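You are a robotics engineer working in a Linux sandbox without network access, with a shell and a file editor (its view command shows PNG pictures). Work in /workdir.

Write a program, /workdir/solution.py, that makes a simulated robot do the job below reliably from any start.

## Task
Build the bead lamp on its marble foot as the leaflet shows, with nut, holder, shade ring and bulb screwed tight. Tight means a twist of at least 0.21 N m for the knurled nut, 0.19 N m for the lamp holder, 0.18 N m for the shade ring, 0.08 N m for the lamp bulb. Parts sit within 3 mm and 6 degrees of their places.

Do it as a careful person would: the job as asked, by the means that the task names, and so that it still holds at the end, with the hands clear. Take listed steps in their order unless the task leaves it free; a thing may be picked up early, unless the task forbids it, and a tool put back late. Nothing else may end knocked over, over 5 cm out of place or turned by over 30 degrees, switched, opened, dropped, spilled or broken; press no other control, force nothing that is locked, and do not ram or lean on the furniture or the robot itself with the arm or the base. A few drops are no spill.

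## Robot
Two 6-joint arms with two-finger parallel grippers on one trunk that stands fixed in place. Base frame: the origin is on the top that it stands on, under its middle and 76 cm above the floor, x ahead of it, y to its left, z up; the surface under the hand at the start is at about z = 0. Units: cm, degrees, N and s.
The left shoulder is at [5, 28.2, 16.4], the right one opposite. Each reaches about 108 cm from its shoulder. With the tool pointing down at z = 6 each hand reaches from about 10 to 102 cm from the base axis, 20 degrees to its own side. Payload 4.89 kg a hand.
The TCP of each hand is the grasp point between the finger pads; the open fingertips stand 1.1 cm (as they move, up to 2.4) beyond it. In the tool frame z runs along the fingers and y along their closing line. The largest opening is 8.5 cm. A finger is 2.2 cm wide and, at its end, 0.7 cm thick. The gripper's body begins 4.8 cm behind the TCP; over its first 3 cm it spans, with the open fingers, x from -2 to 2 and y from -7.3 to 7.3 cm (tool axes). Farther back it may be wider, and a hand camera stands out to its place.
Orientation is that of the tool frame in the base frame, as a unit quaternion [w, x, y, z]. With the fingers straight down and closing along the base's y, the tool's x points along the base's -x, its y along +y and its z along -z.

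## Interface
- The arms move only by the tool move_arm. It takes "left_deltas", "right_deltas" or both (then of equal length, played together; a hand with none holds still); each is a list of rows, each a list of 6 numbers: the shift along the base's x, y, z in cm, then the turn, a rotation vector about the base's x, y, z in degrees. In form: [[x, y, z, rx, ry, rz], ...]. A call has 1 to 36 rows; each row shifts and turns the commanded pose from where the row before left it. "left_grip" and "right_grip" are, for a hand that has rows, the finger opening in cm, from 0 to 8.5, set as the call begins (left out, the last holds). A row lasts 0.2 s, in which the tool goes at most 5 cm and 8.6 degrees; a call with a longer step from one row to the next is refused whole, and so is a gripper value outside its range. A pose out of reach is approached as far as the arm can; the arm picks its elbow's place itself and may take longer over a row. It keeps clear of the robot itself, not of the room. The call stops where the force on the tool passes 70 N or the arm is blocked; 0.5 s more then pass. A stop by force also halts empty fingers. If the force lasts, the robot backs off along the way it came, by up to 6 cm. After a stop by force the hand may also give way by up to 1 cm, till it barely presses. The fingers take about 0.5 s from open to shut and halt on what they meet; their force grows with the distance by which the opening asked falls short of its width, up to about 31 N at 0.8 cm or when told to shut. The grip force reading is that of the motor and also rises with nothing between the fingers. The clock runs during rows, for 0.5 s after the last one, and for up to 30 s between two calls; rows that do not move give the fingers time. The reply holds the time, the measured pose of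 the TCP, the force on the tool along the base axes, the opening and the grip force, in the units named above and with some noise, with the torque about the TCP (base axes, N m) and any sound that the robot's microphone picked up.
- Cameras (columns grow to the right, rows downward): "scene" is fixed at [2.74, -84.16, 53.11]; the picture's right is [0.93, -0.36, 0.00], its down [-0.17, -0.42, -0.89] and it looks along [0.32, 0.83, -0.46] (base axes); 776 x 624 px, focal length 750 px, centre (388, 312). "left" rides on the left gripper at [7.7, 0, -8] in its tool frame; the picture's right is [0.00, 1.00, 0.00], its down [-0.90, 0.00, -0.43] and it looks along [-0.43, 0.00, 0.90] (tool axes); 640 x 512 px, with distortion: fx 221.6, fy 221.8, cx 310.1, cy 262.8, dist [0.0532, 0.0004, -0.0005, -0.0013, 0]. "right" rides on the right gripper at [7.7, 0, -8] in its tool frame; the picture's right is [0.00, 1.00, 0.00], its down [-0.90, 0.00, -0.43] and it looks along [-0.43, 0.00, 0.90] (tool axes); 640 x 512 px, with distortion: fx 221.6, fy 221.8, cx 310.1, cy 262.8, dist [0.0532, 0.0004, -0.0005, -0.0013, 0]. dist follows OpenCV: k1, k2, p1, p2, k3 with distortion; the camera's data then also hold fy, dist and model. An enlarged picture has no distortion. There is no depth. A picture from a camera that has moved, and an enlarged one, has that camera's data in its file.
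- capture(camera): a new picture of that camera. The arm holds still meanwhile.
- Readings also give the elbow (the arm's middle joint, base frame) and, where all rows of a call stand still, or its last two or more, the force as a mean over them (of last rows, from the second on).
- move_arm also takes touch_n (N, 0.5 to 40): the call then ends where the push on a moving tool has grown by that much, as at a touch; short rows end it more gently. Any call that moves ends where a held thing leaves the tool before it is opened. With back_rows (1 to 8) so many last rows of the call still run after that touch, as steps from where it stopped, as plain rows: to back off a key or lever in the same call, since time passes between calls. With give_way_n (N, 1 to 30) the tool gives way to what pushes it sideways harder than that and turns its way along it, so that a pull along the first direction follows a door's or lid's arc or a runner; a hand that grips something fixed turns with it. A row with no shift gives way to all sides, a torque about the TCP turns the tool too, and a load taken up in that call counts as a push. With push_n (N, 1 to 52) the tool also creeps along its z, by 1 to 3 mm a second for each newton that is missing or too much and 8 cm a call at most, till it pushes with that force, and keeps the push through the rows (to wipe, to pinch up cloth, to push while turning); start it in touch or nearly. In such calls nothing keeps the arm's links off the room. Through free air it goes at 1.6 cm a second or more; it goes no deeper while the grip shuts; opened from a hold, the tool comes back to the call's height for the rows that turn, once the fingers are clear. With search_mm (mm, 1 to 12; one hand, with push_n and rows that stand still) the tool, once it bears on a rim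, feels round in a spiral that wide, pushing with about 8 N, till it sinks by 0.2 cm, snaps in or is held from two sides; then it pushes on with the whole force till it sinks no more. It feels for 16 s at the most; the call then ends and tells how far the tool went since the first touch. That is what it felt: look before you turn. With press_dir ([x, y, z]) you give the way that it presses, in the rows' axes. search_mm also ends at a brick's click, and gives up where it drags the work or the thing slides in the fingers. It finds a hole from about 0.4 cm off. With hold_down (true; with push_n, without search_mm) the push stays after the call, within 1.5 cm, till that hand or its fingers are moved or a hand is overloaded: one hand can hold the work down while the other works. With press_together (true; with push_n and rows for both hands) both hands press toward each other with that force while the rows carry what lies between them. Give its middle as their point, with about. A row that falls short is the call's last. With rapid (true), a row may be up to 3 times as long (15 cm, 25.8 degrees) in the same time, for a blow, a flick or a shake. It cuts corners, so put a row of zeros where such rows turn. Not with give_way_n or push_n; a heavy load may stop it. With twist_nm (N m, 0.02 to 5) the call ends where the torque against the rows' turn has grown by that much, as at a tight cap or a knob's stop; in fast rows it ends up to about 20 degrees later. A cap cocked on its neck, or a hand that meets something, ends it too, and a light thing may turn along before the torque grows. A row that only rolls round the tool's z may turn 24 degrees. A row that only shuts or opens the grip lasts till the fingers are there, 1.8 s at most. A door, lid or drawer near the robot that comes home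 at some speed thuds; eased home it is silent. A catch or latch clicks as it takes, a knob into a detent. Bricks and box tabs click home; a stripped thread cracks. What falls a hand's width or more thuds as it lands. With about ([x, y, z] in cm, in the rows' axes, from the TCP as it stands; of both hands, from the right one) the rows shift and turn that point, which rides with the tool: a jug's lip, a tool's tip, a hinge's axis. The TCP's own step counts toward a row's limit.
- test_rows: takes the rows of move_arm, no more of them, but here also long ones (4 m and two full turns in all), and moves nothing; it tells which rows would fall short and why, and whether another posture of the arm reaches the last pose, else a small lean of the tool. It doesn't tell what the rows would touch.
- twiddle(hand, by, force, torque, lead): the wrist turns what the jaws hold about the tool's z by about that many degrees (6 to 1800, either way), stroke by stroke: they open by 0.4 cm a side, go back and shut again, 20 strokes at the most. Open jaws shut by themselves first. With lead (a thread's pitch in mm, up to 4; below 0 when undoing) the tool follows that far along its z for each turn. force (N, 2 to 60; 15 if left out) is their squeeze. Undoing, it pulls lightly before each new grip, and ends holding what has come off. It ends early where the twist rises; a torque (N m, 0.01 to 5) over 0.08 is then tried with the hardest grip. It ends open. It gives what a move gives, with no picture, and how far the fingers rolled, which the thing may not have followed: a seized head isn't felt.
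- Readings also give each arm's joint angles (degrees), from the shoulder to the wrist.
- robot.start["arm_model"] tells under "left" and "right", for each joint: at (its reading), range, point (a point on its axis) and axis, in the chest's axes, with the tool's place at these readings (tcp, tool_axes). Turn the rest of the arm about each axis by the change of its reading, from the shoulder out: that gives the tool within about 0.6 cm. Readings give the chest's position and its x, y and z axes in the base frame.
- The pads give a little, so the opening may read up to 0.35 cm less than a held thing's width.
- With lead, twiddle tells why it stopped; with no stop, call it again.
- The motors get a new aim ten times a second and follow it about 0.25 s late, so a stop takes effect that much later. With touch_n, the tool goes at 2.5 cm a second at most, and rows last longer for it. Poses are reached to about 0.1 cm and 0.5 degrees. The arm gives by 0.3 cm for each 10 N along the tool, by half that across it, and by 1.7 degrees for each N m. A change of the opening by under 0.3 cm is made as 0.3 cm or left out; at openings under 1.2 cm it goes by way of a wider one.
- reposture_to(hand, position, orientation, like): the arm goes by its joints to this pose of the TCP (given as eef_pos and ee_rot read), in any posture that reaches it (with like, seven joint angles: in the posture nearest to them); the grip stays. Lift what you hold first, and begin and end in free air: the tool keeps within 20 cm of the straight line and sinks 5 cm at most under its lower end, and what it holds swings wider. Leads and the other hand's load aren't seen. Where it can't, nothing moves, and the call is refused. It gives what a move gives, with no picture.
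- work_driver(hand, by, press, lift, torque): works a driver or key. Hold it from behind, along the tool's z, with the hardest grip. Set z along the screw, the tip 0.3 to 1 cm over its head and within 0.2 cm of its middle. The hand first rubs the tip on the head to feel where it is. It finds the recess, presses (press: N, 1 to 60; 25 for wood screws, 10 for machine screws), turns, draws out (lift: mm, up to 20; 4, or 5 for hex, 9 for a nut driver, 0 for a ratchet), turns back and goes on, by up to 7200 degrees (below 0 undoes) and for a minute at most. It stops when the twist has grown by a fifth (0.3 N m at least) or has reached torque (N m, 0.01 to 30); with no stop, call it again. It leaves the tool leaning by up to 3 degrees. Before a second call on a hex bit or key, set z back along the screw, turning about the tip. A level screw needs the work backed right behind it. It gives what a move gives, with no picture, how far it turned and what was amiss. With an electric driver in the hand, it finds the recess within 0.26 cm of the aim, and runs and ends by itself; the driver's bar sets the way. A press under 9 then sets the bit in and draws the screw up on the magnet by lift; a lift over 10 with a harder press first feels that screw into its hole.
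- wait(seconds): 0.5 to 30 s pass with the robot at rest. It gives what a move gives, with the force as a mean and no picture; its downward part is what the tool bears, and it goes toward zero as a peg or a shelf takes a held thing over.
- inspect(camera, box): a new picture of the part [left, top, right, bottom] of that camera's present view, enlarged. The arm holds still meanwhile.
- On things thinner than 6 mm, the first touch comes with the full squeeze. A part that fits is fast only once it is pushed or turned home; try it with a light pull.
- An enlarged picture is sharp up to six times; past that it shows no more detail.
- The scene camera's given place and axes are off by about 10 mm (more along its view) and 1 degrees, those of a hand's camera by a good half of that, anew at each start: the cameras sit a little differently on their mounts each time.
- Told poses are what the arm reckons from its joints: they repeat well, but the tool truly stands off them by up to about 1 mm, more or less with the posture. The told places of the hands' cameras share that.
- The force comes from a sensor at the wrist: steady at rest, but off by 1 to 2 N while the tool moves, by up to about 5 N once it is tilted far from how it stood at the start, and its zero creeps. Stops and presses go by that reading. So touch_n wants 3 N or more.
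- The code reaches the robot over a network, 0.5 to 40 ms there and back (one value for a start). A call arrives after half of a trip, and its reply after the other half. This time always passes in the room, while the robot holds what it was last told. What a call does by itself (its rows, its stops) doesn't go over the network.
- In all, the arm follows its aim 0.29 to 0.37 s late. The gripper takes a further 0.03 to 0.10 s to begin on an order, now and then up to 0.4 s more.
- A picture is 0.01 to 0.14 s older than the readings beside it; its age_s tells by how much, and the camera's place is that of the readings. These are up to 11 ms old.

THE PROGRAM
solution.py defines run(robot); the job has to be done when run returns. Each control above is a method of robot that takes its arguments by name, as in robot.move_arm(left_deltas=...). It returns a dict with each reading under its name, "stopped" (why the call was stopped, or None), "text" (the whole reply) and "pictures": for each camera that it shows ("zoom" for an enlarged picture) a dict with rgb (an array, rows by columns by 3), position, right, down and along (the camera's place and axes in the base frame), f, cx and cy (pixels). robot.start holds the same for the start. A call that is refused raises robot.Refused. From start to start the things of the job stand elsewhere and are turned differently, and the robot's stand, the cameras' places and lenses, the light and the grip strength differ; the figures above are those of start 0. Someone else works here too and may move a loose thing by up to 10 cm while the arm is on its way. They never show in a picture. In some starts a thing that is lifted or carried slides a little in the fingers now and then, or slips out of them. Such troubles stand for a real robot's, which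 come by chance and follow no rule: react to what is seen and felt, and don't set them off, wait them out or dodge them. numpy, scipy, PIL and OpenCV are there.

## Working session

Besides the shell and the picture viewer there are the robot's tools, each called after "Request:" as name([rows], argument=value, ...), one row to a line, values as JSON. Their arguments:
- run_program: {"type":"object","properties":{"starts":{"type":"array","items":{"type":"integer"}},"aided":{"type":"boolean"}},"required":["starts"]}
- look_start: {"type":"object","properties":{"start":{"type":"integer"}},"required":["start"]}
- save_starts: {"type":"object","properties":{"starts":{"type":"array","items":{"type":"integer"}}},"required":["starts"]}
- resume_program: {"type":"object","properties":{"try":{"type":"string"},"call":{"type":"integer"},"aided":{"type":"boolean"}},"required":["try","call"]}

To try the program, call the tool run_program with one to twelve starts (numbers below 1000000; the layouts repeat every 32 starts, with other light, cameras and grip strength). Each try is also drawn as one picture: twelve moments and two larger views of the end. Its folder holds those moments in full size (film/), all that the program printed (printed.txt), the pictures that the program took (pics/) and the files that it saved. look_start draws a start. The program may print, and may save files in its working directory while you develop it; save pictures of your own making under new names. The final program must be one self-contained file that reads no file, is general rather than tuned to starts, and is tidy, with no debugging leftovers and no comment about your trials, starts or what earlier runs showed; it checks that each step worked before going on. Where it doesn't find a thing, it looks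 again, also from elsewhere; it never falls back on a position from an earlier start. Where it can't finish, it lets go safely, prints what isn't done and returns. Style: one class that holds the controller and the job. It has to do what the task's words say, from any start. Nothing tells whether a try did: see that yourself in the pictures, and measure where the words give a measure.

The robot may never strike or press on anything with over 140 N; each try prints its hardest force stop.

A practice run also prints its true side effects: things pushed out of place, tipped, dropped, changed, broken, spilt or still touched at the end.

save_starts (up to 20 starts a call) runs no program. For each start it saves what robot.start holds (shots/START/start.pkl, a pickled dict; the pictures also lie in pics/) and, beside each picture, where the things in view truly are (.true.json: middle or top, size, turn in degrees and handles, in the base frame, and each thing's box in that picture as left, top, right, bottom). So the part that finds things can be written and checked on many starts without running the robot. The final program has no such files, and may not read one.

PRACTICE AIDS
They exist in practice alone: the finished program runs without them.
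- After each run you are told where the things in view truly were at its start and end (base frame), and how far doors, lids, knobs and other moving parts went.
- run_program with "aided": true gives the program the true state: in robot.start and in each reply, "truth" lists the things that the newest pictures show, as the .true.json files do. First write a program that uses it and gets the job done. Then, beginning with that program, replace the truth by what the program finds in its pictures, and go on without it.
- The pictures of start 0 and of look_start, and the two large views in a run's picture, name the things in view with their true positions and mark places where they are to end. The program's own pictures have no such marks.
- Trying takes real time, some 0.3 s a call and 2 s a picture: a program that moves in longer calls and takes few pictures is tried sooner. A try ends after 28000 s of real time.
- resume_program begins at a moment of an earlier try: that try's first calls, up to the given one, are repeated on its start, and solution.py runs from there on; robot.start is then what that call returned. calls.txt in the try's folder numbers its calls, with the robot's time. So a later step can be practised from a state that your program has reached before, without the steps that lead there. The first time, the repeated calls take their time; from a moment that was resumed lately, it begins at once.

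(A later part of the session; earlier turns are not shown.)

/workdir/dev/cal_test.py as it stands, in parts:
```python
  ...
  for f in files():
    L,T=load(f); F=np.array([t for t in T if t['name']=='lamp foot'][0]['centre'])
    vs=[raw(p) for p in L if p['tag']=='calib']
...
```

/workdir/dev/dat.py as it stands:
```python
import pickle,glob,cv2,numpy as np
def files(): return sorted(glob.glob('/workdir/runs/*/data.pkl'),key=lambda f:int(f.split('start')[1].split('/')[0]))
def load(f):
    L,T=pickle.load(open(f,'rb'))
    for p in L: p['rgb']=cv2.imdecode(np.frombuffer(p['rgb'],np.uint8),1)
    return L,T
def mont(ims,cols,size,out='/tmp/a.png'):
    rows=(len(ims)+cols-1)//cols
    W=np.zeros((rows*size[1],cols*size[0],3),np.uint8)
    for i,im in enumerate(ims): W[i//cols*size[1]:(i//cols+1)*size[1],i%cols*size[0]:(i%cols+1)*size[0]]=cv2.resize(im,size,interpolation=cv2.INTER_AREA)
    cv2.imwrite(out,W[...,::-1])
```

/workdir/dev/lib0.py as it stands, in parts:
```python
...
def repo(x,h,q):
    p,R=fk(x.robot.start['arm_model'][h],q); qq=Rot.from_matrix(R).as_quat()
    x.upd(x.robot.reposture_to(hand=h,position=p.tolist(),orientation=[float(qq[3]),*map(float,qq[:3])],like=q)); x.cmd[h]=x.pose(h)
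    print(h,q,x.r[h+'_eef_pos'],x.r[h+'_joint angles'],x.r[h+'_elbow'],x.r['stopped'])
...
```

View /tmp/a.png

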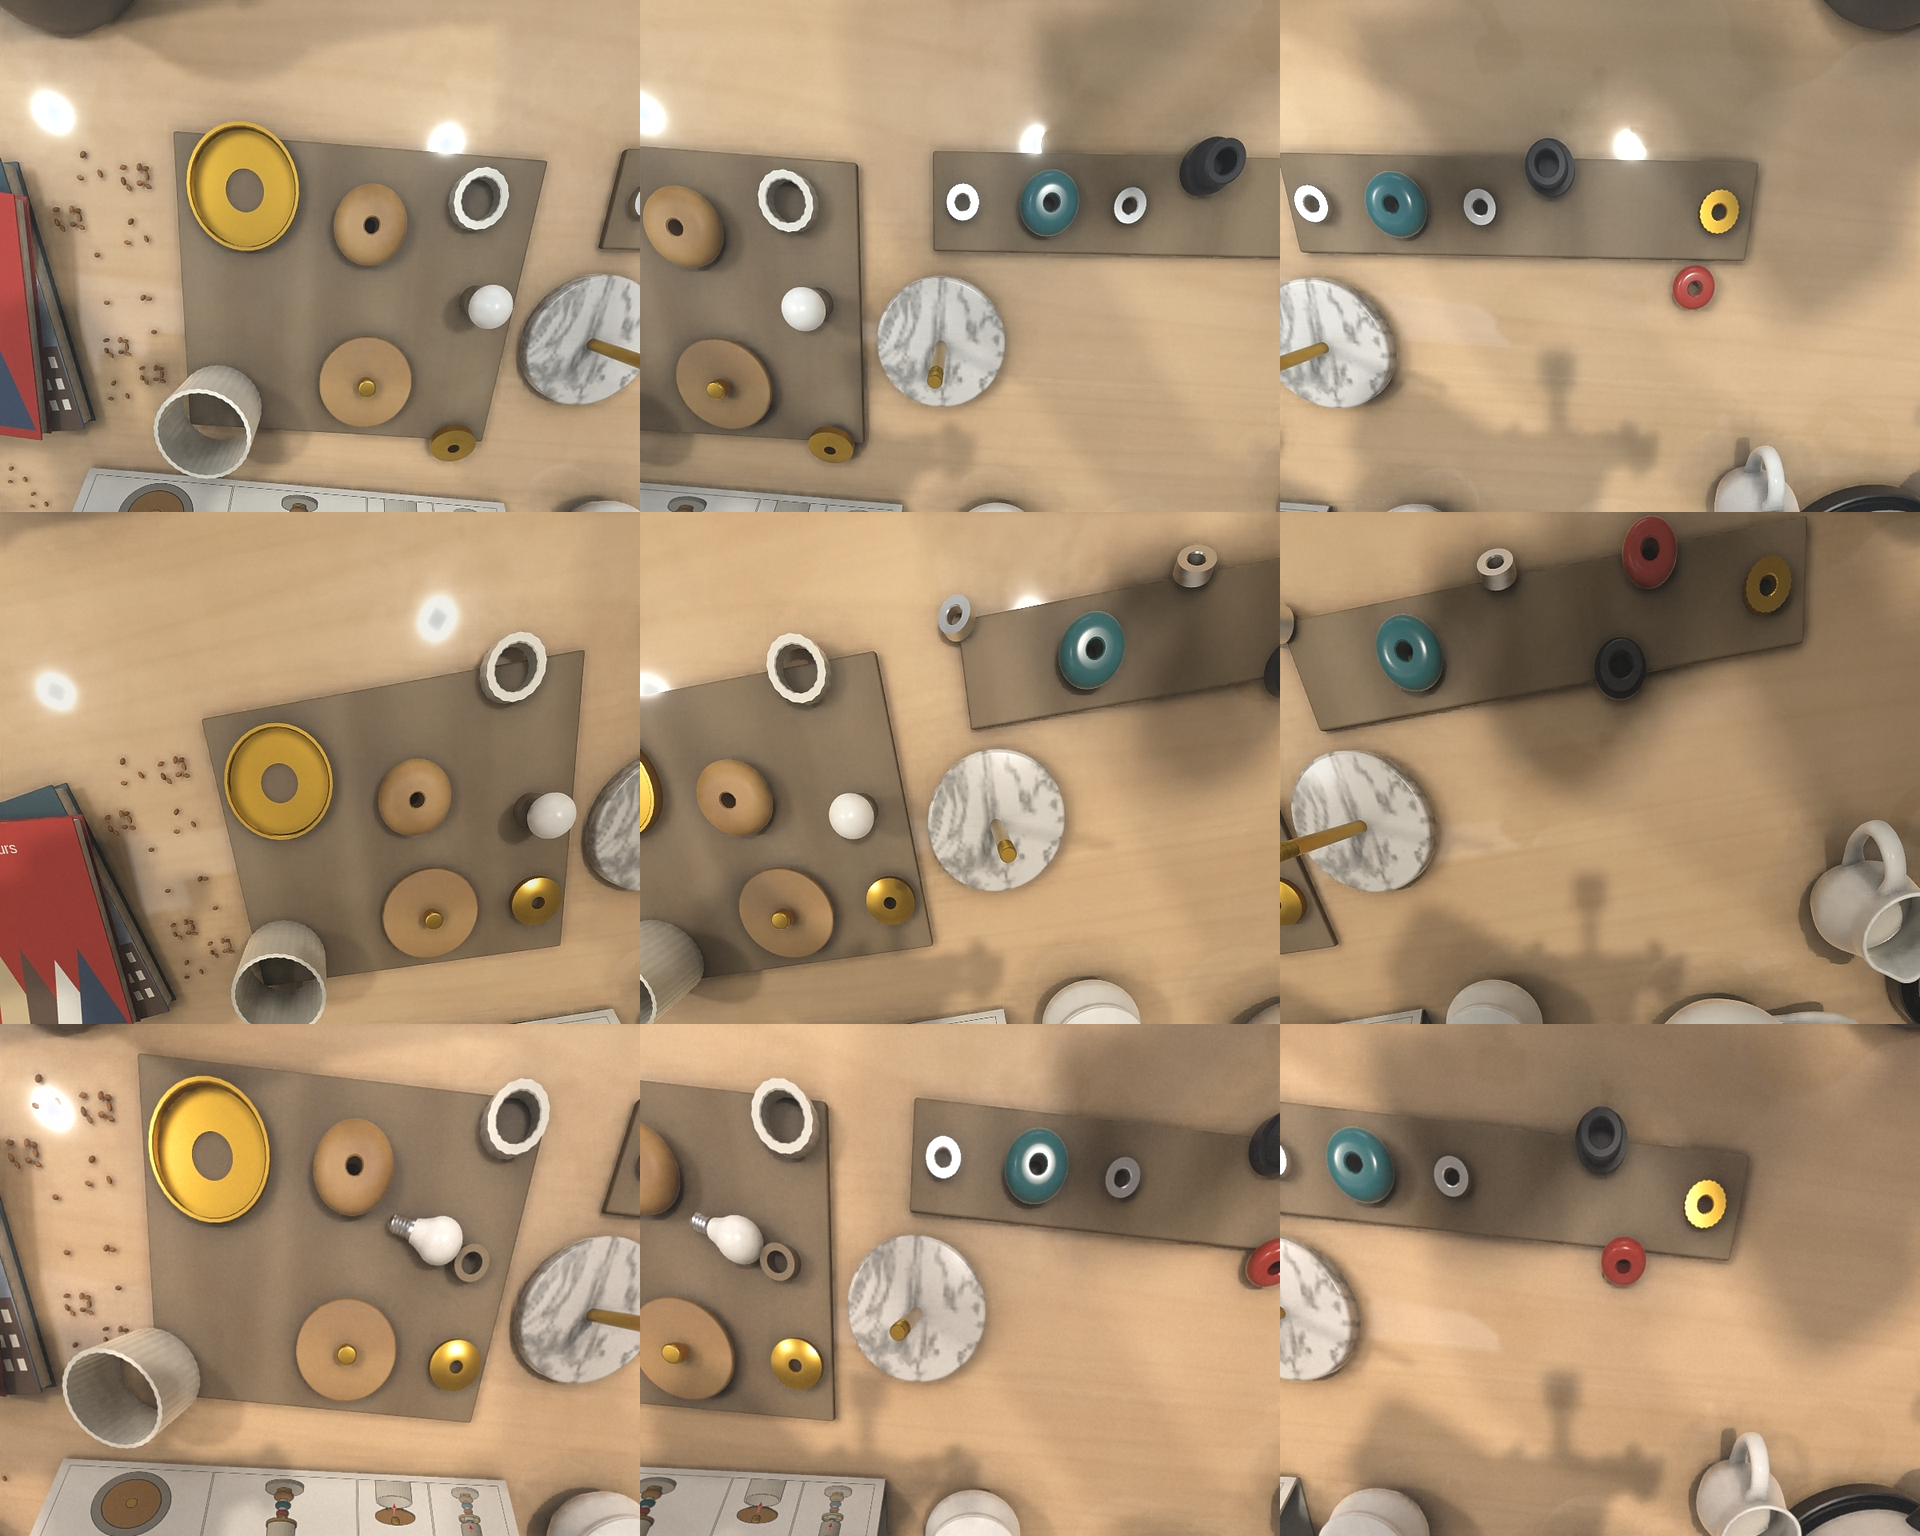

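```bash
cd /workdir/dev; python - <<'EOF'
from dat import *
L,T=load(files()[2])
P=[p for p in L if p['tag'].startswith('part')]
seen={}
for p in P: seen[p['tag'].split(':')[1]]=p
print([(k,round(p['f'])) for k,p in seen.items()])
mont([p['rgb'] for p in seen.values()],4,(480,384))
EOF
```

```text
[('lamp spacer', 2095), ('red bead', 1870), ('knurled nut', 1983), ('lamp holder', 1572), ('teal bead', 1446), ('lamp collar', 1882), ('shade ring', 1479), ('lamp bulb', 1281), ('oak bead', 1178), ('shade dish', 907), ('opal shade', 1149), ('shade lid', 1097)]
```

View /tmp/a.png

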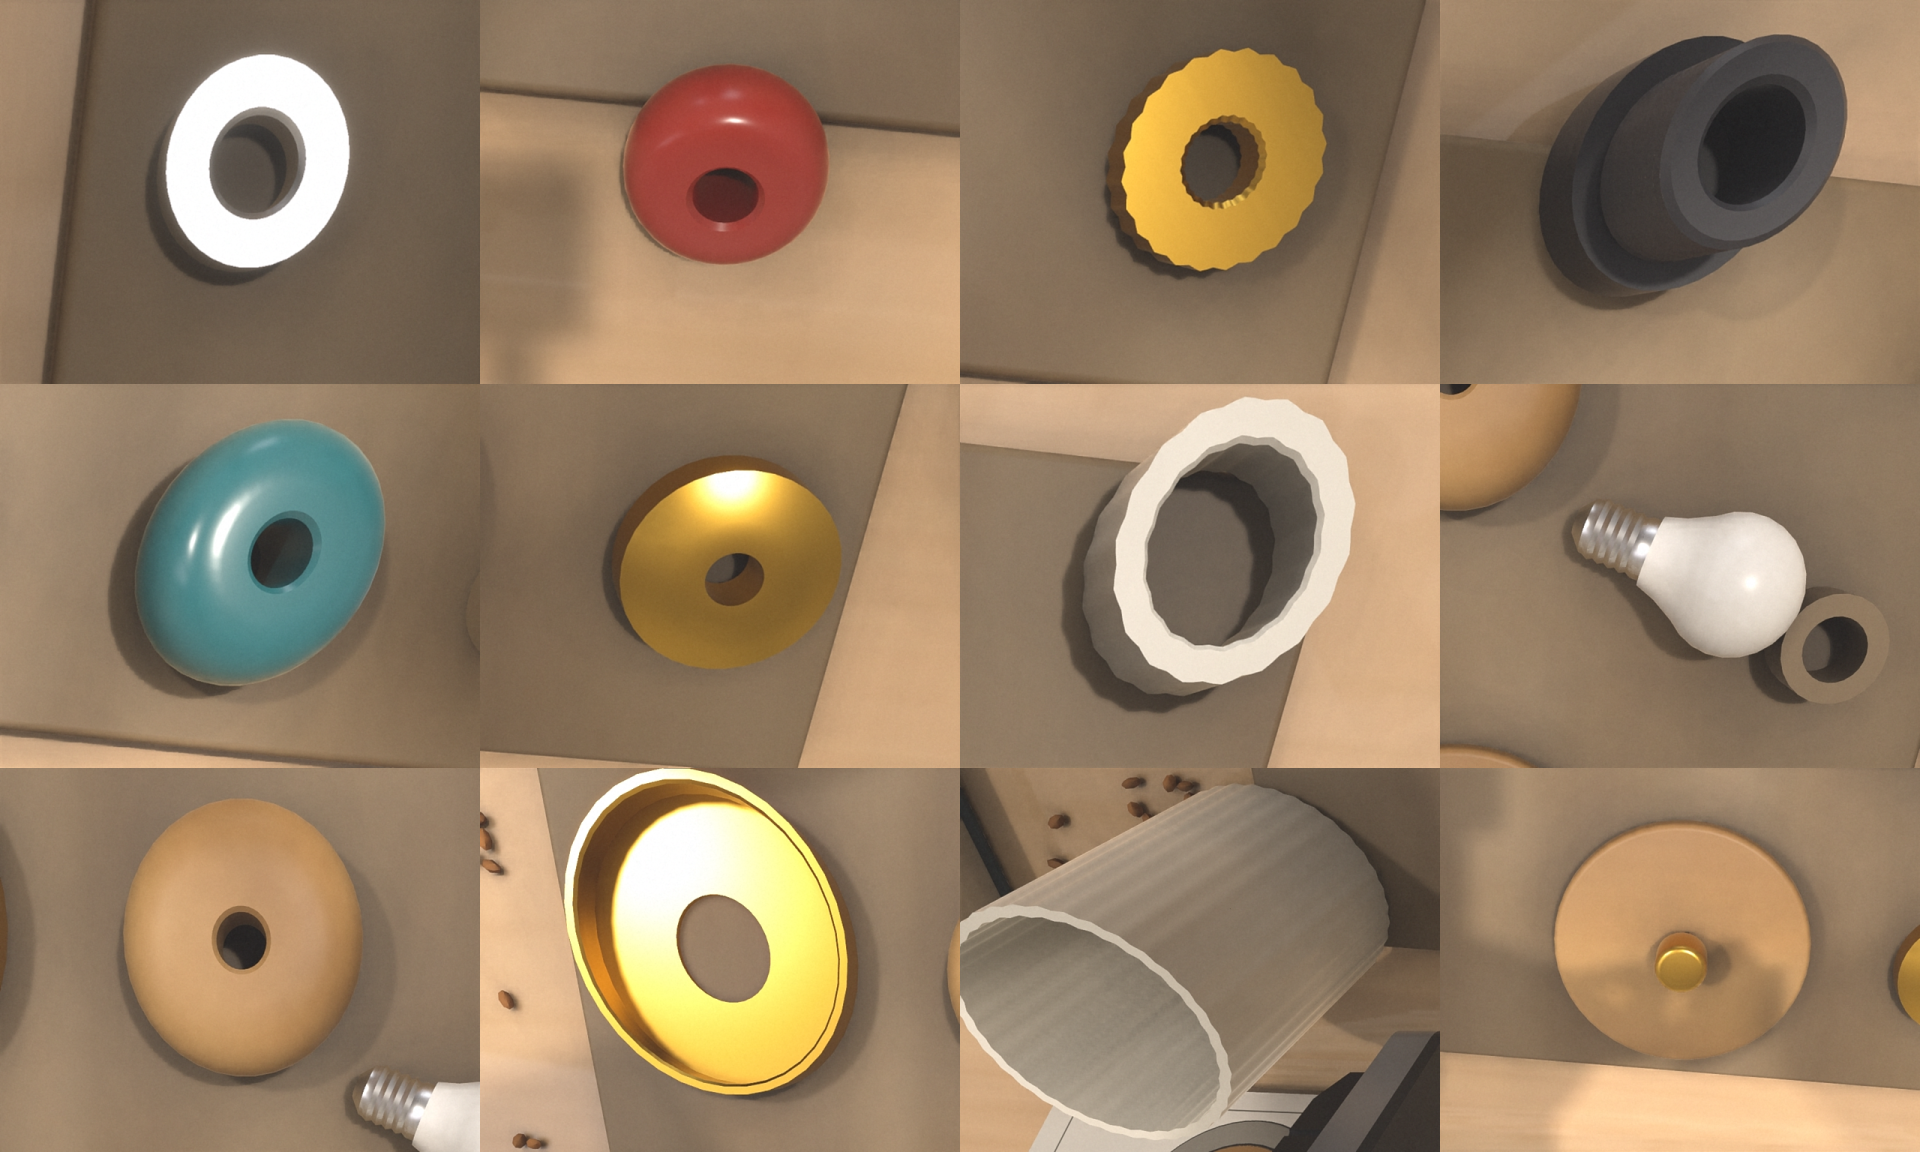

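```bash
cd /workdir/dev; cat > p1_geometry.py <<'EOF'
"""Builds the bead lamp on its marble foot. Units are cm, degrees, N and N m, in the base frame."""
from types import SimpleNamespace as Record

import cv2
import numpy as np
from numpy.lib.stride_tricks import sliding_window_view
from scipy.optimize import least_squares
from scipy.spatial.transform import Rotation

X, Y, UP = np.eye(3)


# ---------------------------------------------------------------- geometry

def unit(v):
    v = np.asarray(v, float)
    return v / (np.linalg.norm(v, axis=-1, keepdims=True) + 1e-12)


def level(azimuth):
    """The level unit vector at this azimuth."""
    return np.array([np.cos(np.radians(azimuth)), np.sin(np.radians(azimuth)), 0.0])


def turn(axis, degrees):
    return Rotation.from_rotvec(unit(axis) * np.radians(degrees)).as_matrix()


def angle(a, b):
    return float(np.degrees(np.arccos(np.clip(unit(a) @ unit(b), -1, 1))))


def swing(a, b):
    """The smallest rotation that takes direction a to direction b."""
    normal = np.cross(a, b)
    return turn(normal if np.linalg.norm(normal) > 1e-9 else np.cross(a, [0.6, 0.8, 0.0]), angle(a, b))


def downward(yaw):
    """Tool axes with the fingers straight down; at yaw 0 the camera is on the robot's side."""
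    return turn(UP, yaw) @ np.diag([-1.0, 1.0, -1.0])


def apart(a, b):
    """Distance between two places, seen from above."""
    return float(np.hypot(a[0] - b[0], a[1] - b[1]))


def at_height(place, z):
    return np.array([place[0], place[1], z], float)


# ---------------------------------------------------------------- the parts

def turned(profile, colour, grip=0.0, tips=0.15):
    """A turned part, from its half section as (radius, height) corners, counter-clockwise.

    grip is its width between the fingers, tips the height of the fingertips over its underside.
    """
    corners = np.array(profile, float)
    radius, height = corners.max(axis=0)
    corners[:, 1] -= height / 2
    sides = np.roll(corners, -1, axis=0) - corners
    normals = unit(sides[:, ::-1] * [1, -1])
    before = np.roll(normals, 1, axis=0)
    solid = np.zeros((int(height * 50) + 4, int(radius * 50) + 3), np.uint8)
    cv2.fillPoly(solid, [np.round((corners + [0, height / 2 + 0.02]) * 800).astype(np.int32)], 1, shift=4)
    return Record(corners=corners, sides=sides, normals=normals, rounded=unit(normals + before),
                  sharp=(normals * before).sum(axis=1) < 0.87, radius=radius, height=height,
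                  solid=solid > 0, colour=colour, grip=grip or 2 * radius, tips=tips)


def bead(diameter, height, colour):
    """A bead with flat ends, a rounded flank and a chamfered bore."""
    flat = BEAD_FLAT * diameter / 2
    arc = np.radians(np.linspace(-90, 90, 15))
    flank = np.c_[flat + (diameter / 2 - flat) * np.cos(arc), height / 2 * (1 + np.sin(arc))]
    bore = [(0.65, height), (0.56, height - 0.09), (0.56, 0.09), (0.65, 0)]
    return turned([*flank, *bore], colour)


def pear():
    """The bulb: a screw base, a tapering neck and a round globe."""
    arc = np.radians(np.linspace(-30, 90, 11))
    globe = np.c_[1.6 * np.cos(arc), 4.0 + 1.6 * np.sin(arc)].round(3)
    base = [(0, 0), (0.3, 0), (0.66, 0.3), (0.68, 1.65), (0.76, 1.8), (0.9, 2.35)]
    return turned(base + [*globe], 'white', tips=2.5)


BEAD_FLAT = 0.5
SHAPES = {
    'foot': turned([(0, 0), (5.5, 0), (5.5, 1.55), (5.3, 1.8), (0.5, 1.8), (0.5, 13.0), (0.4, 13.1), (0, 13.1)],
                   'white'),
    'rod tip': turned([(0, 0), (0.5, 0), (0.5, 2.1), (0.4, 2.2), (0, 2.2)], 'brass'),
    'collar': turned([(0.56, 0), (2.1, 0), (2.1, 0.6), (1.6, 0.88), (1.1, 1.04), (0.56, 1.1)], 'brass', tips=0.1),
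    'oak bead': bead(5.6, 2.6, 'wood'),
    'spacer': turned([(0.55, 0), (1.17, 0), (1.17, 0.9), (0.63, 0.9), (0.55, 0.82)], 'steel'),
    'teal bead': bead(4.4, 2.2, 'teal'),
    'red bead': bead(3.5, 1.7, 'red'),
    'nut': turned([(0.52, 0), (1.41, 0), (1.41, 1.0), (0.58, 1.0), (0.52, 0.94)], 'brass', tips=0.25),
    'holder': turned([(0, 0), (1.8, 0), (1.8, 1.1), (1.37, 1.1), (1.37, 3.05), (1.25, 3.2), (0.87, 3.2),
                      (0.75, 3.08), (0.75, 1.6), (0, 1.6)], 'black', grip=2.75, tips=1.3),
    'dish': turned([(1.45, 0), (4.15, 0), (4.15, 1.2), (3.9, 1.2), (3.82, 0.3), (1.45, 0.3)], 'brass'),
    'ring': turned([(1.42, 0), (1.97, 0), (1.97, 1.6), (1.5, 1.6), (1.42, 1.52)], 'white', tips=0.6),
    'bulb': pear(),
    'shade': turned([(3.48, 0), (3.72, 0), (3.72, 7.4), (3.48, 7.4)], 'white', tips=4.2),
    'lid': turned([(0, 0), (3.35, 0), (3.35, 0.6), (4.1, 0.6), (4.1, 1.0), (4.0, 1.2), (0.78, 1.2), (0.78, 2.6),
                   (0.68, 2.7), (0, 2.7)], 'wood', grip=1.56, tips=1.4),
    'bulb stand': turned([(0.8, 0), (1.25, 0), (1.25, 1.6), (0.8, 1.6)], 'board'),
}


def part(name, centre, axis=UP, score=0.0):
    return Record(name=name, shape=SHAPES[name], centre=np.array(centre, float), axis=unit(axis), score=score)


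def inside(thing, points):
    """Which of the points lie in the thing's material."""
    offset = points - thing.centre
    along = offset @ thing.axis
    radial = np.sqrt(np.maximum((offset * offset).sum(axis=-1) - along * along, 0))
    solid = thing.shape.solid
    rows = np.clip(np.round((along + thing.shape.height / 2) * 50 + 1), 0, solid.shape[0] - 1).astype(int)
    return solid[rows, np.minimum(np.round(radial * 50), solid.shape[1] - 1).astype(int)]


def depth_below(shape, axis):
    """How far the shape's lowest point lies below its centre."""
    return float((shape.corners[:, 0] * np.hypot(axis[0], axis[1]) - shape.corners[:, 1] * axis[2]).max())


def fingertip(opening):
    """How far the fingertips stand beyond the TCP."""
    return float(np.interp(opening, [0, 1.3, 2.5, 4, 5.5, 7, 8.5], [2.38, 2.43, 2.39, 2.23, 2.0, 1.61, 1.08]))


def in_fingers(hand, points):
    """Which of the points lie in the fingers of a hand, given as place, axes and opening."""
    x, y, z = np.moveaxis((points - hand.place) @ hand.axes, -1, 0)
    behind = fingertip(hand.opening) - z
    out = np.abs(y) - hand.opening / 2
    return (behind > -0.1) & (np.abs(x) < 1.25) & (out > -0.08) & (out < 0.9 + 0.4 * behind)

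EOF
cat > p2_vision.py <<'EOF'

# ---------------------------------------------------------------- pictures

SCALE = 8.0
# Mean and spread of log(R/G), log(B/G) and log(G), each relative to the table top.
COLOURS = {
    'brass': ((0.03, -0.80, -0.10), (0.20, 0.42, 0.90)),
    'wood': ((0.06, -0.10, -0.15), (0.09, 0.14, 0.45)),
    'steel': ((-0.12, 0.22, -0.10), (0.20, 0.28, 1.00)),
    'teal': ((-0.85, 0.37, -0.40), (0.35, 0.15, 0.60)),
    'red': ((0.72, 0.27, -0.90), (0.30, 0.18, 0.60)),
    'black': ((-0.18, 0.32, -1.15), (0.10, 0.14, 0.42)),
    'white': ((-0.16, 0.22, 0.10), (0.09, 0.13, 0.50)),
    'board': ((-0.04, 0.08, -0.40), (0.08, 0.10, 0.40)),
}


def project(view, points):
    local = (points - view.eye) @ view.axes.T
    return local[..., :2] / np.maximum(local[..., 2:], 1e-3) * view.f + view.middle


def onto_plane(view, pixels, z):
    rays = np.c_[(pixels - view.middle) / view.f, np.ones(len(pixels))] @ view.axes
    return view.eye + rays * ((z - view.eye[2]) / rays[:, 2])[:, None]


def remounted(view, error):
    """The view with the camera's mounting error (a turn and a shift in its own axes) taken out."""
    return Record(**{**vars(view), 'eye': view.eye + error[3:] @ view.axes,
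                     'axes': Rotation.from_rotvec(error[:3]).as_matrix() @ view.axes})


def framed(view, points, margin=2):
    pixels = project(view, points)
    return ((pixels > margin) & (pixels < np.array(view.tone.shape[1::-1]) - 1 - margin)).all(axis=-1)


def tones(rgb):
    return np.log(rgb.astype(np.float32) + 12)


def smoothed(view, blur):
    """The view's tones, blurred by about this many pixels."""
    grade = max(int(round(2 * np.log2(max(blur, 0.1) / 0.7))), 0)
    if grade not in view.blurred:
        view.blurred[grade] = cv2.GaussianBlur(view.tone, (0, 0), 0.7 * 2 ** (grade / 2))
    return view.blurred[grade]


def sample(view, points, blur):
    pixels = project(view, points).astype(np.float32)
    return cv2.remap(smoothed(view, blur), pixels, None, cv2.INTER_LINEAR, borderMode=cv2.BORDER_REPLICATE)


def likeness(tone, colour):
    """How well pixels, with the table's tone taken off, agree with a colour: 0 to 1."""
    red, green, blue = np.moveaxis(tone, -1, 0)
    mean, spread = COLOURS[colour]
    off = (np.stack([red - green, blue - green, green], axis=-1) - mean) / spread
    return 1 / (1 + ((off * off).sum(axis=-1) / 4) ** 2)


def unhidden(view, points, things):
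    """Which points the camera sees past these things and past its own fingers."""
    path = points[:, None] + unit(view.eye - points)[:, None] * np.geomspace(0.1, 9, 28)[:, None]
    hidden = np.zeros(path.shape[:2], bool)
    for thing in things:
        hidden |= inside(thing, path)
    if view.hand is not None and np.linalg.norm(points[0] - view.hand.place) < 12:
        hidden |= in_fingers(view.hand, path)
    return ~hidden.any(axis=1)


def edges(view, thing, others=(), count=40):
    """Points on the thing's visible creases and outline, and for each the direction across that edge."""
    shape = thing.shape
    frame = swing(UP, thing.axis)
    eye = (view.eye - thing.centre) @ frame
    reach, bearing = np.hypot(eye[0], eye[1]), np.arctan2(eye[1], eye[0])
    (r, z), (nr, nz) = shape.corners.T, shape.normals.T

    round_about = (np.arange(count) + 0.5) * 2 * np.pi / count
    facing = nr[:, None] * (reach * np.cos(round_about) - r[:, None]) + (nz * (eye[2] - z))[:, None] > 0
    on_edge = (facing != np.roll(facing, 1, axis=0)) | (shape.sharp[:, None] & facing)
    corner, step = np.nonzero(on_edge & (r[:, None] > 0))
    section, normal, phase = shape.corners[corner], shape.rounded[corner], round_about[step]
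    crease = shape.sharp[corner]

    grazing = (r * nr - nz * (eye[2] - z)) / np.where(np.abs(nr) > 0.05, nr * reach + 1e-9, 1e-9)
    lengths = np.linalg.norm(shape.sides, axis=1)
    for side in np.nonzero((np.abs(grazing) < 1) & (lengths > 0.25) & (r > 0))[0]:
        n = int(min(lengths[side] / 0.25, count / 3))
        line = shape.corners[side] + np.outer((np.arange(n) + 0.5) / n, shape.sides[side])
        section = np.r_[section, line, line]
        normal = np.r_[normal, np.tile(shape.normals[side], (2 * n, 1))]
        phase = np.r_[phase, np.repeat([1, -1], n) * np.arccos(grazing[side])]
        crease = np.r_[crease, np.zeros(2 * n, bool)]

    outward = np.c_[np.cos(phase + bearing), np.sin(phase + bearing), 0 * phase] @ frame.T
    points = thing.centre + outward * section[:, :1] + thing.axis * section[:, 1:]
    normal = outward * normal[:, :1] + thing.axis * normal[:, 1:]
    rays = unit(points - view.eye)
    across = np.where(crease[:, None], np.cross(np.cross(thing.axis, outward), rays), normal)
    across = unit(across - rays * (across * rays).sum(axis=1, keepdims=True))
    seen = unhidden(view, points + 0.05 * normal, [thing, *others])
    return points[seen], across[seen]


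def surface(thing, spacing=0.3):
    """Points spread evenly just over the thing's surface."""
    shape = thing.shape
    rings = []
    for corner, side, normal in zip(shape.corners, shape.sides, shape.normals):
        n = int(np.linalg.norm(side) / spacing + 0.7)
        for share in (np.arange(n) + 0.5) / max(n, 1):
            r, z = corner + share * side + 0.04 * normal
            phase = np.linspace(0, 2 * np.pi, max(int(2 * np.pi * r / spacing), 0), endpoint=False)
            rings.append(np.c_[r * np.cos(phase), r * np.sin(phase), np.full(len(phase), z)])
    return thing.centre + np.concatenate(rings) @ swing(UP, thing.axis).T


def contrast(view, points, across, span):
    """Edge strength (0 to 1) along each point's cross direction, and the offsets where it was read."""
    pixel = np.linalg.norm(points.mean(axis=0) - view.eye) / view.f
    step = max(span / 10, 0.6 * pixel)
    n = max(int(span / step + 0.5), 2)
    offsets = np.arange(-n - 1, n + 2) * step
    line = points[:, None] + across[:, None] * offsets[:, None]
    along = (np.cross(across, unit(points - view.eye)) * step)[:, None]
    left, mid, right = (sample(view, line + k * along, 0.8 * step / pixel) for k in (-1, 0, 1))
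    tone = (left + mid + right) / 3
    rise = np.linalg.norm(tone[:, 2:] - tone[:, :-2], axis=-1)
    slant = np.linalg.norm(left - right, axis=-1)[:, 1:-1]
    rise = np.maximum(rise - slant, 0)
    return rise / (rise + 0.1), offsets[1:-1]


def refine(thing, views, spans=(0.3, 0.2, 0.2, 0.1, 0.1, 0.06), others=(), free=(1, 1, 1, 1)):
    """Moves the thing onto the edges in the views. free weighs its freedom in x, y, z and tilt."""
    thing = part(thing.name, thing.centre, thing.axis)
    for span in spans:
        sideways = swing(UP, thing.axis)[:, :2]
        rows, gaps, weights = [], [], []
        for view in views:
            points, across = edges(view, thing, others, 56)
            keep = framed(view, points)
            if keep.sum() < 10:
                continue
            points, across = points[keep], across[keep]
            strength, offsets = contrast(view, points, across, span)
            low, mid, high = strength[:, :-2], strength[:, 1:-1], strength[:, 2:]
            peaks = mid * ((mid >= low) & (mid > high)) * np.exp(-(offsets[1:-1] / offsets[-1]) ** 2)
            best = np.arange(len(points)), peaks.argmax(axis=1)
            bend = np.minimum((low - 2 * mid + high)[best], -1e-6)
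            shift = np.clip((low - high)[best] / (2 * bend), -0.5, 0.5)
            gaps.append(offsets[1:-1][best[1]] + shift * (offsets[1] - offsets[0]))
            rows.append(np.c_[across, np.cross(points - thing.centre, across) @ sideways])
            weights.append(peaks[best] ** 2)
        if not rows:
            break
        freedom = np.array([*free, free[3]], float)
        rows, gaps, weights = np.concatenate(rows) * freedom, np.concatenate(gaps), np.concatenate(weights)
        change = np.zeros(5)
        for tolerance in (span, span / 2, span / 3, span / 4):
            weighted = rows.T * weights / (1 + ((gaps - rows @ change) / tolerance) ** 2) ** 2
            change = np.linalg.solve(weighted @ rows + 0.05 * np.eye(5), weighted @ gaps)
        change *= freedom
        thing.centre = thing.centre + change[:3]
        thing.axis = Rotation.from_rotvec(sideways @ change[3:]).apply(thing.axis)
    thing.score = agreement(thing, views, others)
    return thing


def agreement(thing, views, others=()):
    """How well the views show this thing at this pose, by its edges and its colour: 0 to 1."""
    found, shades, wanted = [], [], 0
    skin = surface(thing, thing.shape.radius / 5)
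    for view in views:
        points, across = edges(view, thing, others)
        keep = framed(view, points)
        wanted = max(wanted, len(points))
        if keep.sum() < 10:
            continue
        strength, offsets = contrast(view, points[keep], across[keep], 0.15)
        near = np.abs(offsets) <= max(0.05, offsets[1] - offsets[0]) * 1.01
        found.append(strength[:, near].max(axis=1) - 0.5 * strength.min(axis=1))
        seen = skin[unhidden(view, skin, [thing, *others]) & framed(view, skin)]
        if len(seen):
            shades.append(likeness(sample(view, seen[None], 1)[0] - view.table, thing.shape.colour))
    if not shades:
        return 0.0
    found = np.concatenate(found)
    return float(found.sum() / max(len(found), 0.8 * wanted) * min(0.2 + 1.3 * np.concatenate(shades).mean(), 1))


def overhead(view, low, high, z):
    """The part of the view between two corners on the plane z, as seen straight down, with its edge maps."""
    height = view.eye[2] - z
    top = Record(eye=view.eye, axes=np.array([Y, X, -UP]), f=height * SCALE, hand=view.hand, z=z, source=view,
                 middle=(view.eye[1::-1] - np.array(low[1::-1])) * SCALE)
    grid = np.stack(np.meshgrid(np.arange(low[0], high[0], 1 / SCALE), np.arange(low[1], high[1], 1 / SCALE), [z],
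                                indexing='ij'), axis=-1)[:, :, 0]
    top.tone = sample(view, grid, 0.5 * view.f / top.f) - view.table
    top.valid = framed(view, grid, 3)
    gx, gy = (cv2.Sobel(top.tone, cv2.CV_32F, k, 1 - k) / 4 for k in (1, 0))
    top.maps = []
    for phase in np.arange(8) * np.pi / 8:
        rise = np.linalg.norm(gx * np.cos(phase) + gy * np.sin(phase), axis=-1)
        slant = np.linalg.norm(gy * np.cos(phase) - gx * np.sin(phase), axis=-1)
        rise = np.maximum(rise - slant, 0) * top.valid
        top.maps.append(cv2.dilate((255 * rise / (rise + 0.15)).astype(np.uint8), np.ones((2, 2), np.uint8)))
    top.maps = np.array(top.maps)
    return top


def slide(top, thing, reach, others=()):
    """Slides the thing's edges over the overhead view, up to reach each way; gives it at its best place."""
    points, across = edges(top, thing, others, 24)
    half = int(reach * SCALE)
    column, row = (np.ceil(project(top, points)).astype(int) - half).T
    size = 2 * half + 1
    keep = (row >= 0) & (column >= 0) & (row + size <= top.maps.shape[1]) & (column + size <= top.maps.shape[2])
    if keep.sum() < 8:
        return thing
    bins = np.round(np.arctan2(across @ X, across @ Y) * 8 / np.pi).astype(int) % 8
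    windows = sliding_window_view(top.maps, (size, size), axis=(1, 2))
    votes = windows[bins[keep], row[keep], column[keep]].sum(axis=0, dtype=np.int32)
    best = np.unravel_index(votes.argmax(), votes.shape)
    shift = (np.array(best) - half) / SCALE * (top.eye[2] - thing.centre[2]) / (top.eye[2] - top.z)
    return part(thing.name, thing.centre + [*shift, 0], thing.axis, votes.max() / 255 / len(points))


def resting_poses(name, place):
    """The ways in which a part may rest about a place: flat, or leaning on the edge of a board."""
    shape = SHAPES[name]
    if name in ('foot', 'bulb stand'):
        return [part(name, at_height(place, shape.height / 2 + (0 if name == 'foot' else BOARD)))]
    tilt, count = (77, 18) if name == 'bulb' else (10, 6) if shape.radius > 3 else (24, 8)
    leans = [(0, 0)] + [(tilt, 360 * k / count) for k in range(count)]
    if shape.radius < 1.8 and name != 'bulb':
        leans += [(40, 36 * k) for k in range(10)]
    axes = [turn(level(azimuth), tilt) @ UP for tilt, azimuth in leans]
    return [part(name, at_height(place, depth_below(shape, axis) + (BOARD if k == 0 or name == 'bulb' else 0.1)), axis)
            for k, axis in enumerate(axes)]


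def plausible(thing):
    """Whether a part at this pose rests on the table or on a board."""
    return -0.5 < thing.centre[2] - depth_below(thing.shape, thing.axis) < BOARD + 0.6


def candidates(name, tops, count=8):
    """The likeliest poses of a part in these overhead views, best first."""
    shape, rough = SHAPES[name], []
    for top in tops:
        width = int(1.4 * shape.radius * SCALE)
        fill = cv2.blur(likeness(top.tone, shape.colour).astype(np.float32) * top.valid, (width, width))
        busy = cv2.blur(top.maps.max(axis=0), (2 * width, 2 * width))
        promising = (fill > 0.15) & (busy > 20)
        tile = int(6 * SCALE)
        for row in range(0, fill.shape[0], tile):
            for column in range(0, fill.shape[1], tile):
                if promising[row:row + tile, column:column + tile].any():
                    place = onto_plane(top, np.array([[column, row]]) + tile / 2, shape.height / 2 + BOARD)[0]
                    poses = resting_poses(name, place)
                    tried = [slide(top, pose, 3.2) for pose in poses]
                    rough += sorted(tried, key=lambda t: -t.score)[:2]
    views = [top.source for top in tops]
    found, starts = [], []
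    for thing in sorted(rough, key=lambda t: -t.score):
        if sum(apart(thing.centre, start) < 1 for start in starts) < 3 and len(starts) < 4 * count:
            starts.append(thing.centre)
            found.append(refine(thing, views, (0.35, 0.25, 0.2, 0.15), free=(1, 1, 0.3, 0.5)))
    distinct = []
    for thing in sorted(filter(plausible, found), key=lambda t: -t.score):
        if all(apart(thing.centre, other.centre) > shape.radius for other in distinct):
            distinct.append(thing)
    return distinct[:count]


def mounting_error(views, foot):
    """The camera's mounting error that makes the veins of the marble agree between views, and what is left."""
    sift = cv2.SIFT_create(contrastThreshold=0.01, enable_precise_upscale=True)
    ticks = np.arange(-7, 7, 0.04)
    grid = np.stack(np.meshgrid(foot[0] + ticks, foot[1] + ticks, [MARBLE], indexing='ij'), axis=-1)[:, :, 0]
    disc = (np.linalg.norm(grid[..., :2] - foot[:2], axis=-1) < 5.5).astype(np.uint8)
    features = []
    for view in views:
        grey = np.exp(sample(view, grid, 0.7).mean(axis=-1)) - 12
        keys, descriptors = sift.detectAndCompute(grey.clip(0, 255).astype(np.uint8), disc)
        if len(keys) > 10:
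            spots = grid[0, 0] + 0.04 * np.array([(key.pt[1], key.pt[0], 0) for key in keys])
            features.append((view, spots, descriptors))
    pairs = []
    for i, (first, spots_a, descriptors_a) in enumerate(features):
        for second, spots_b, descriptors_b in features[:i]:
            matches = cv2.BFMatcher().knnMatch(descriptors_a, descriptors_b, k=2)
            good = np.array([(a.queryIdx, a.trainIdx) for a, b in matches if a.distance < 0.7 * b.distance])
            if len(good) > 5:
                a, b = spots_a[good[:, 0]], spots_b[good[:, 1]]
                alike = np.linalg.norm(a - b - np.median(a - b, axis=0), axis=1) < 0.5
                if alike.any():
                    pairs.append((first, project(first, a[alike]), second, project(second, b[alike])))
    if len(pairs) < 8:
        return np.zeros(6), np.inf

    def mismatch(error):
        return np.concatenate([onto_plane(remounted(first, error), a, MARBLE)
                               - onto_plane(remounted(second, error), b, MARBLE)
                               for first, a, second, b in pairs])[:, :2].ravel()

    fit = least_squares(mismatch, np.zeros(6), loss='soft_l1', f_scale=0.02, x_scale=[0.01] * 3 + [0.5] * 3)
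    return fit.x, float(np.median(np.abs(fit.fun)))

EOF
sed -i 's/^X, Y, UP = np.eye(3)/X, Y, UP = np.eye(3)\nBOARD = 0.8\nMARBLE = 1.8/' p1_geometry.py
cat > vt.py <<'EOF'
import sys,time,pickle,os
from dat import *
exec(open('/workdir/dev/p1_geometry.py').read()+open('/workdir/dev/p2_vision.py').read())
np.set_printoptions(precision=2,suppress=True,linewidth=170)
NAME={'lamp collar':'collar','lamp spacer':'spacer','knurled nut':'nut','lamp holder':'holder','shade dish':'dish','shade ring':'ring','lamp bulb':'bulb','opal shade':'shade','shade lid':'lid','lamp foot':'foot','oak bead':'oak bead','teal bead':'teal bead','red bead':'red bead'}
def mk(p,table=None):
    return Record(tone=tones(p['rgb']),rgb=p['rgb'],blurred={},eye=np.array(p['position']),axes=np.array([p['right'],p['down'],p['along']]),f=p['f'],middle=np.array([p['cx'],p['cy']])-.5,hand=Record(place=p['pose'][0],axes=p['pose'][1],opening=p['opening']) if 'pose' in p else None,table=table,tag=p.get('tag'))
def data(f):
    L,T=load(f)
    table=np.median(np.concatenate([tones(p['rgb'])[::8,::8].reshape(-1,3) for p in L if p['tag']=='survey']),axis=0)
    V=[mk(p,table) for p in L]
    F=np.array([t for t in T if t['name']=='lamp foot'][0]['centre'])
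    c=f.replace('data.pkl','cal.npy')
    if not os.path.exists(c):
        e,res=mounting_error([v for v in V if v.tag=='calib'],F); print('cal',e,res); np.save(c,e)
    e=np.load(c)
    return [remounted(v,e) for v in V],[t for t in T if t['name'] in NAME and not(t['name']=='lid')]
def draw(v,things,others=(),im=None):
    im=v.rgb.copy() if im is None else im
    for t in things:
        P,_=edges(v,t,others,56)
        for u in project(v,P):
            if abs(u).max()<5000: cv2.circle(im,tuple((u*16).astype(int)),20 if v.f>700 else 6,(0,255,0),-1,cv2.LINE_AA,4)
    return im
EOF
cat > t1.py <<'EOF'
from vt import *
for f in files():
    V,T=data(f); print(f,np.exp(V[0].table)-12)
    t0=time.time()
    tops=[overhead(v,(2,v.eye[1]-36),(60,v.eye[1]+36),1.5) for v in V if v.tag=='survey']
    for n in sorted(set(NAME.values())):
        t1=time.time(); C=candidates(n,tops)
        tt=[t for t in T if NAME[t['name']]==n]
        s=''
        for c in C[:4]:
            d=[np.linalg.norm(c.centre-t['centre']) for t in tt]; k=np.argmin(d)
            s+=f" [{c.score:.2f} d{d[k]:.2f} t{angle(c.axis,UP):.0f}/{tt[k]['tilt']}]" if d[k]<1.5 else f" ({c.score:.2f} {c.centre[0]:.0f},{c.centre[1]:.0f})"
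        print(f'{n:10s} {time.time()-t1:.1f}s',s)
EOF
timeout 550 python t1.py
```

```text
cal [-0.01 -0.   -0.    0.07  0.24 -1.  ] 0.017489387339423956
/workdir/runs/016_start32/data.pkl [176. 152. 121.]
bulb       9.7s  [0.75 d0.10 t5/0] (0.45 23,-13) (0.38 24,-12) (0.31 32,-10)
collar     3.5s  [0.61 d0.08 t24/22] (0.51 25,31) (0.42 26,-22) (0.37 30,30)
dish       4.1s  [0.61 d0.19 t3/0] (0.34 38,-21) (0.33 43,-36) (0.32 25,31)
foot       1.8s  [0.56 d0.11 t0/0] (0.24 42,-36) (0.17 23,19) (0.17 36,-42)
holder     3.0s  [0.63 d0.05 t1/0] (0.26 38,-48) (0.24 24,-13) (0.17 24,13)
lid        4.2s  [0.61 d0.21 t2/0] (0.37 22,19) (0.37 25,31) (0.35 25,-43)
nut        8.0s  [0.68 d0.17 t15/0] (0.50 44,-12) (0.45 24,0) (0.45 24,13)
oak bead   4.6s  [0.69 d0.06 t1/0] (0.53 25,31) (0.47 24,13) (0.45 24,1)
red bead   4.3s  [0.56 d0.38 t11/0] (0.29 24,13) (0.25 38,-47) (0.24 24,0)
ring       4.0s  [0.80 d0.05 t1/0] (0.42 22,19) (0.37 40,-35) (0.31 24,13)
shade      3.3s  [0.67 d0.13 t0/0] (0.21 24,3) (0.21 34,-0) (0.21 34,-5)
spacer     7.2s  [0.79 d0.15 t6/0] [0.79 d0.17 t11/0] (0.54 50,47) (0.49 40,-49)
teal bead  2.0s  [0.63 d0.07 t2/0] (0.22 38,-47) (0.21 22,19) (0.21 40,-48)
cal [ 0.01  0.   -0.   -0.58  0.28  0.49] 0.012100001568647656
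/workdir/runs/016_start33/data.pkl [168. 139. 105.]
bulb       8.2s  [0.77 d0.15 t8/0] (0.40 23,-13) (0.39 23,-11) (0.33 46,-42)
collar     3.4s  [0.60 d0.10 t1/0] (0.49 18,32) (0.38 31,-19) (0.35 17,14)
dish       3.7s  [0.60 d0.14 t1/0] (0.36 41,-16) (0.27 18,32) (0.23 41,-7)
foot       2.0s  [0.59 d0.10 t0/0] (0.17 41,-37) (0.16 20,23) (0.15 30,-21)
holder     3.0s  [0.62 d0.20 t1/0] (0.28 47,-42) (0.20 23,-13) (0.16 22,8)
lid        3.6s  [0.61 d0.14 t1/0] (0.37 17,15) (0.36 19,32) (0.35 22,23)
nut        6.3s  [0.73 d0.35 t21/0] (0.47 40,-7) (0.46 17,14) (0.45 20,-1)
oak bead   4.0s  [0.68 d0.11 t0/0] (0.56 18,32) (0.43 21,8) (0.42 20,-1)
red bead   3.3s  [0.70 d0.13 t2/0] (0.27 17,14) (0.25 48,-41) (0.25 18,32)
ring       4.3s  [0.72 d0.37 t16/0] (0.38 22,23) (0.35 32,-10) (0.31 48,-32)
shade      3.8s  [0.63 d0.08 t1/0] (0.29 37,41) (0.27 31,3) (0.23 23,2)
spacer     6.4s  [0.82 d0.27 t41/42] [0.73 d0.19 t30/31] (0.51 21,9) (0.47 49,-43)
teal bead  2.1s  [0.64 d0.15 t3/0] (0.24 35,44) (0.24 44,-42) (0.21 22,-12)
cal [0.01 0.01 0.01 0.19 0.2  0.06] 0.012201193128329457
/workdir/runs/016_start34/data.pkl [176. 145. 111.]
bulb       9.5s  [0.68 d0.11 t73/77] (0.48 27,-15) (0.41 20,-13) (0.37 19,-11)
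collar     3.9s  [0.61 d0.06 t1/0] (0.48 24,29) (0.43 21,-23) (0.36 21,-1)
dish       3.9s  [0.65 d0.11 t2/0] (0.34 24,29) (0.33 34,-23) (0.29 38,-43)
foot       1.9s  [0.57 d0.16 t0/0] (0.28 33,-43) (0.22 23,-24) (0.21 38,-39)
holder     3.0s  [0.63 d0.09 t0/0] (0.24 19,-13) (0.21 22,5) (0.20 22,12)
lid        3.8s  [0.63 d0.07 t1/0] (0.43 27,-14) (0.36 24,29) (0.35 21,-1)
nut        6.6s  [0.75 d0.19 t8/0] (0.44 35,-14) (0.43 21,-1) (0.42 22,11)
oak bead   4.2s  [0.66 d0.12 t1/0] (0.56 24,29) (0.49 21,-1) (0.43 35,-49)
red bead   3.0s  [0.66 d0.12 t28/28] (0.30 22,11) (0.27 50,43) (0.27 48,46)
ring       2.7s  [0.79 d0.07 t1/0] (0.39 20,22) (0.38 21,-2) (0.36 26,-17)
shade      2.8s  [0.66 d0.21 t9/9] (0.25 45,33) (0.22 32,-2) (0.20 31,-8)
spacer     7.2s  [0.81 d0.10 t10/0] [0.81 d0.07 t5/0] (0.62 50,43) (0.56 27,-14)
teal bead  2.6s  [0.65 d0.08 t3/0] (0.25 21,-1) (0.22 35,-49) (0.21 20,22)
cal [-0.   -0.   -0.01 -0.34  0.18  0.1 ] 0.011309934443458403
/workdir/runs/016_start35/data.pkl [174. 145. 113.]
bulb       8.2s  [0.61 d0.20 t74/77] (0.47 26,-27) (0.31 24,6) (0.30 35,-11)
collar     3.5s  [0.55 d0.09 t18/22] (0.51 35,-30) (0.41 20,22) (0.37 21,-9)
dish       3.7s  [0.62 d0.14 t5/0] (0.32 44,-27) (0.27 20,22) (0.26 46,-49)
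foot       2.0s  [0.60 d0.16 t0/0] (0.26 41,33) (0.18 32,-28) (0.17 32,-14)
holder     3.3s  [0.69 d0.08 t1/0] (0.24 26,-27) (0.18 26,2) (0.17 32,-20)
lid        4.0s  [0.55 d0.15 t2/0] (0.43 32,-20) (0.40 24,6) (0.34 28,-47)
nut        7.4s  [0.67 d0.08 t10/0] (0.49 18,4) (0.46 35,-30) (0.46 21,-9)
oak bead   5.1s  [0.57 d0.16 t1/0] (0.45 25,1) (0.42 21,-9) (0.42 40,-48)
red bead   4.7s  [0.64 d0.16 t8/0] (0.26 21,-9) (0.23 19,4) (0.22 20,22)
ring       3.9s  [0.79 d0.20 t2/0] (0.48 24,7) (0.35 37,-19) (0.32 21,-9)
shade      3.1s  [0.65 d0.16 t12/11] (0.37 42,32) (0.23 30,-8) (0.19 33,-13)
spacer     6.7s  [0.77 d0.21 t14/0] [0.68 d0.11 t42/41] (0.57 33,-20) (0.53 35,-30)
teal bead  2.0s  [0.65 d0.17 t1/0] (0.25 24,7) (0.21 47,-53) (0.19 21,16)
cal [ 0.   -0.01 -0.01  0.22  0.26 -0.18] 0.011702479920772557
/workdir/runs/016_start36/data.pkl [170. 150. 118.]
bulb       7.9s  [0.76 d0.11 t6/0] (0.48 21,-17) (0.41 46,39) (0.36 22,-16)
collar     3.6s  [0.60 d0.08 t22/21] (0.53 21,-24) (0.52 20,27) (0.39 20,-5)
dish       4.1s  [0.64 d0.07 t2/0] (0.33 36,-24) (0.31 20,27) (0.29 36,-37)
foot       1.9s  [0.56 d0.15 t1/0] (0.25 34,-38) (0.18 41,36) (0.17 24,-11)
holder     3.2s  [0.58 d0.10 t0/0] (0.23 22,-17) (0.14 20,-6) (0.14 49,-26)
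lid        4.3s  [0.62 d0.10 t1/0] (0.38 20,19) (0.36 21,26) (0.36 22,-42)
nut        6.9s  [0.75 d0.15 t13/0] (0.50 18,11) (0.48 20,-5) (0.45 21,-24)
oak bead   4.8s  [0.67 d0.06 t1/0] (0.60 20,27) (0.45 39,-49) (0.43 18,3)
red bead   4.6s  [0.66 d0.09 t26/24] (0.29 20,-5) (0.28 18,11) (0.28 40,-50)
ring       4.3s  [0.80 d0.09 t1/0] (0.34 46,43) (0.33 29,-14) (0.32 49,-26)
shade      3.7s  [0.71 d0.11 t1/0] (0.41 45,35) (0.28 44,43) (0.27 29,-4)
spacer     7.2s  [0.82 d0.07 t10/0] [0.77 d0.06 t23/25] (0.55 45,46) (0.54 46,42)
teal bead  2.4s  [0.72 d0.11 t30/29] (0.23 40,-50) (0.21 22,-17) (0.20 20,-5)
cal [ 0.01  0.01  0.    0.24 -0.1   0.37] 0.014392877012633476
/workdir/runs/016_start38/data.pkl [148. 122.  93.]
bulb       8.8s  [0.74 d0.09 t2/0] (0.48 21,-15) (0.44 46,41) (0.41 22,-13)
collar     3.6s  [0.62 d0.15 t16/0] (0.51 25,30) (0.37 27,23) (0.36 22,-1)
dish       3.8s  [0.64 d0.13 t2/0] (0.37 36,-21) (0.30 41,-36) (0.24 22,-1)
foot       1.9s  [0.58 d0.03 t0/0] (0.25 43,-35) (0.22 34,-42) (0.18 34,-9)
holder     2.9s  [0.62 d0.09 t20/20] (0.34 45,44) (0.25 38,-48) (0.24 22,-14)
lid        3.8s  [0.62 d0.13 t0/0] (0.44 16,19) (0.39 22,-1) (0.35 25,29)
nut        6.9s  [0.72 d0.20 t14/0] (0.43 37,-12) (0.42 27,23) (0.40 22,-1)
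oak bead   4.7s  [0.69 d0.12 t1/0] (0.57 22,-1) (0.55 24,29) (0.53 27,23)
red bead   4.4s  [0.67 d0.12 t0/0] (0.27 46,46) (0.26 44,47) (0.26 38,-48)
ring       4.1s  [0.81 d0.11 t1/0] (0.38 22,-1) (0.37 46,45) (0.35 39,-35)
shade      3.8s  [0.69 d0.14 t0/0] (0.43 45,38) (0.25 24,-13) (0.25 31,-0)
spacer     7.3s  [0.83 d0.14 t11/0] [0.75 d0.11 t8/0] (0.61 47,46) (0.53 46,45)
teal bead  2.2s  [0.69 d0.09 t34/33] (0.27 22,-1) (0.25 38,-47) (0.22 27,23)
```

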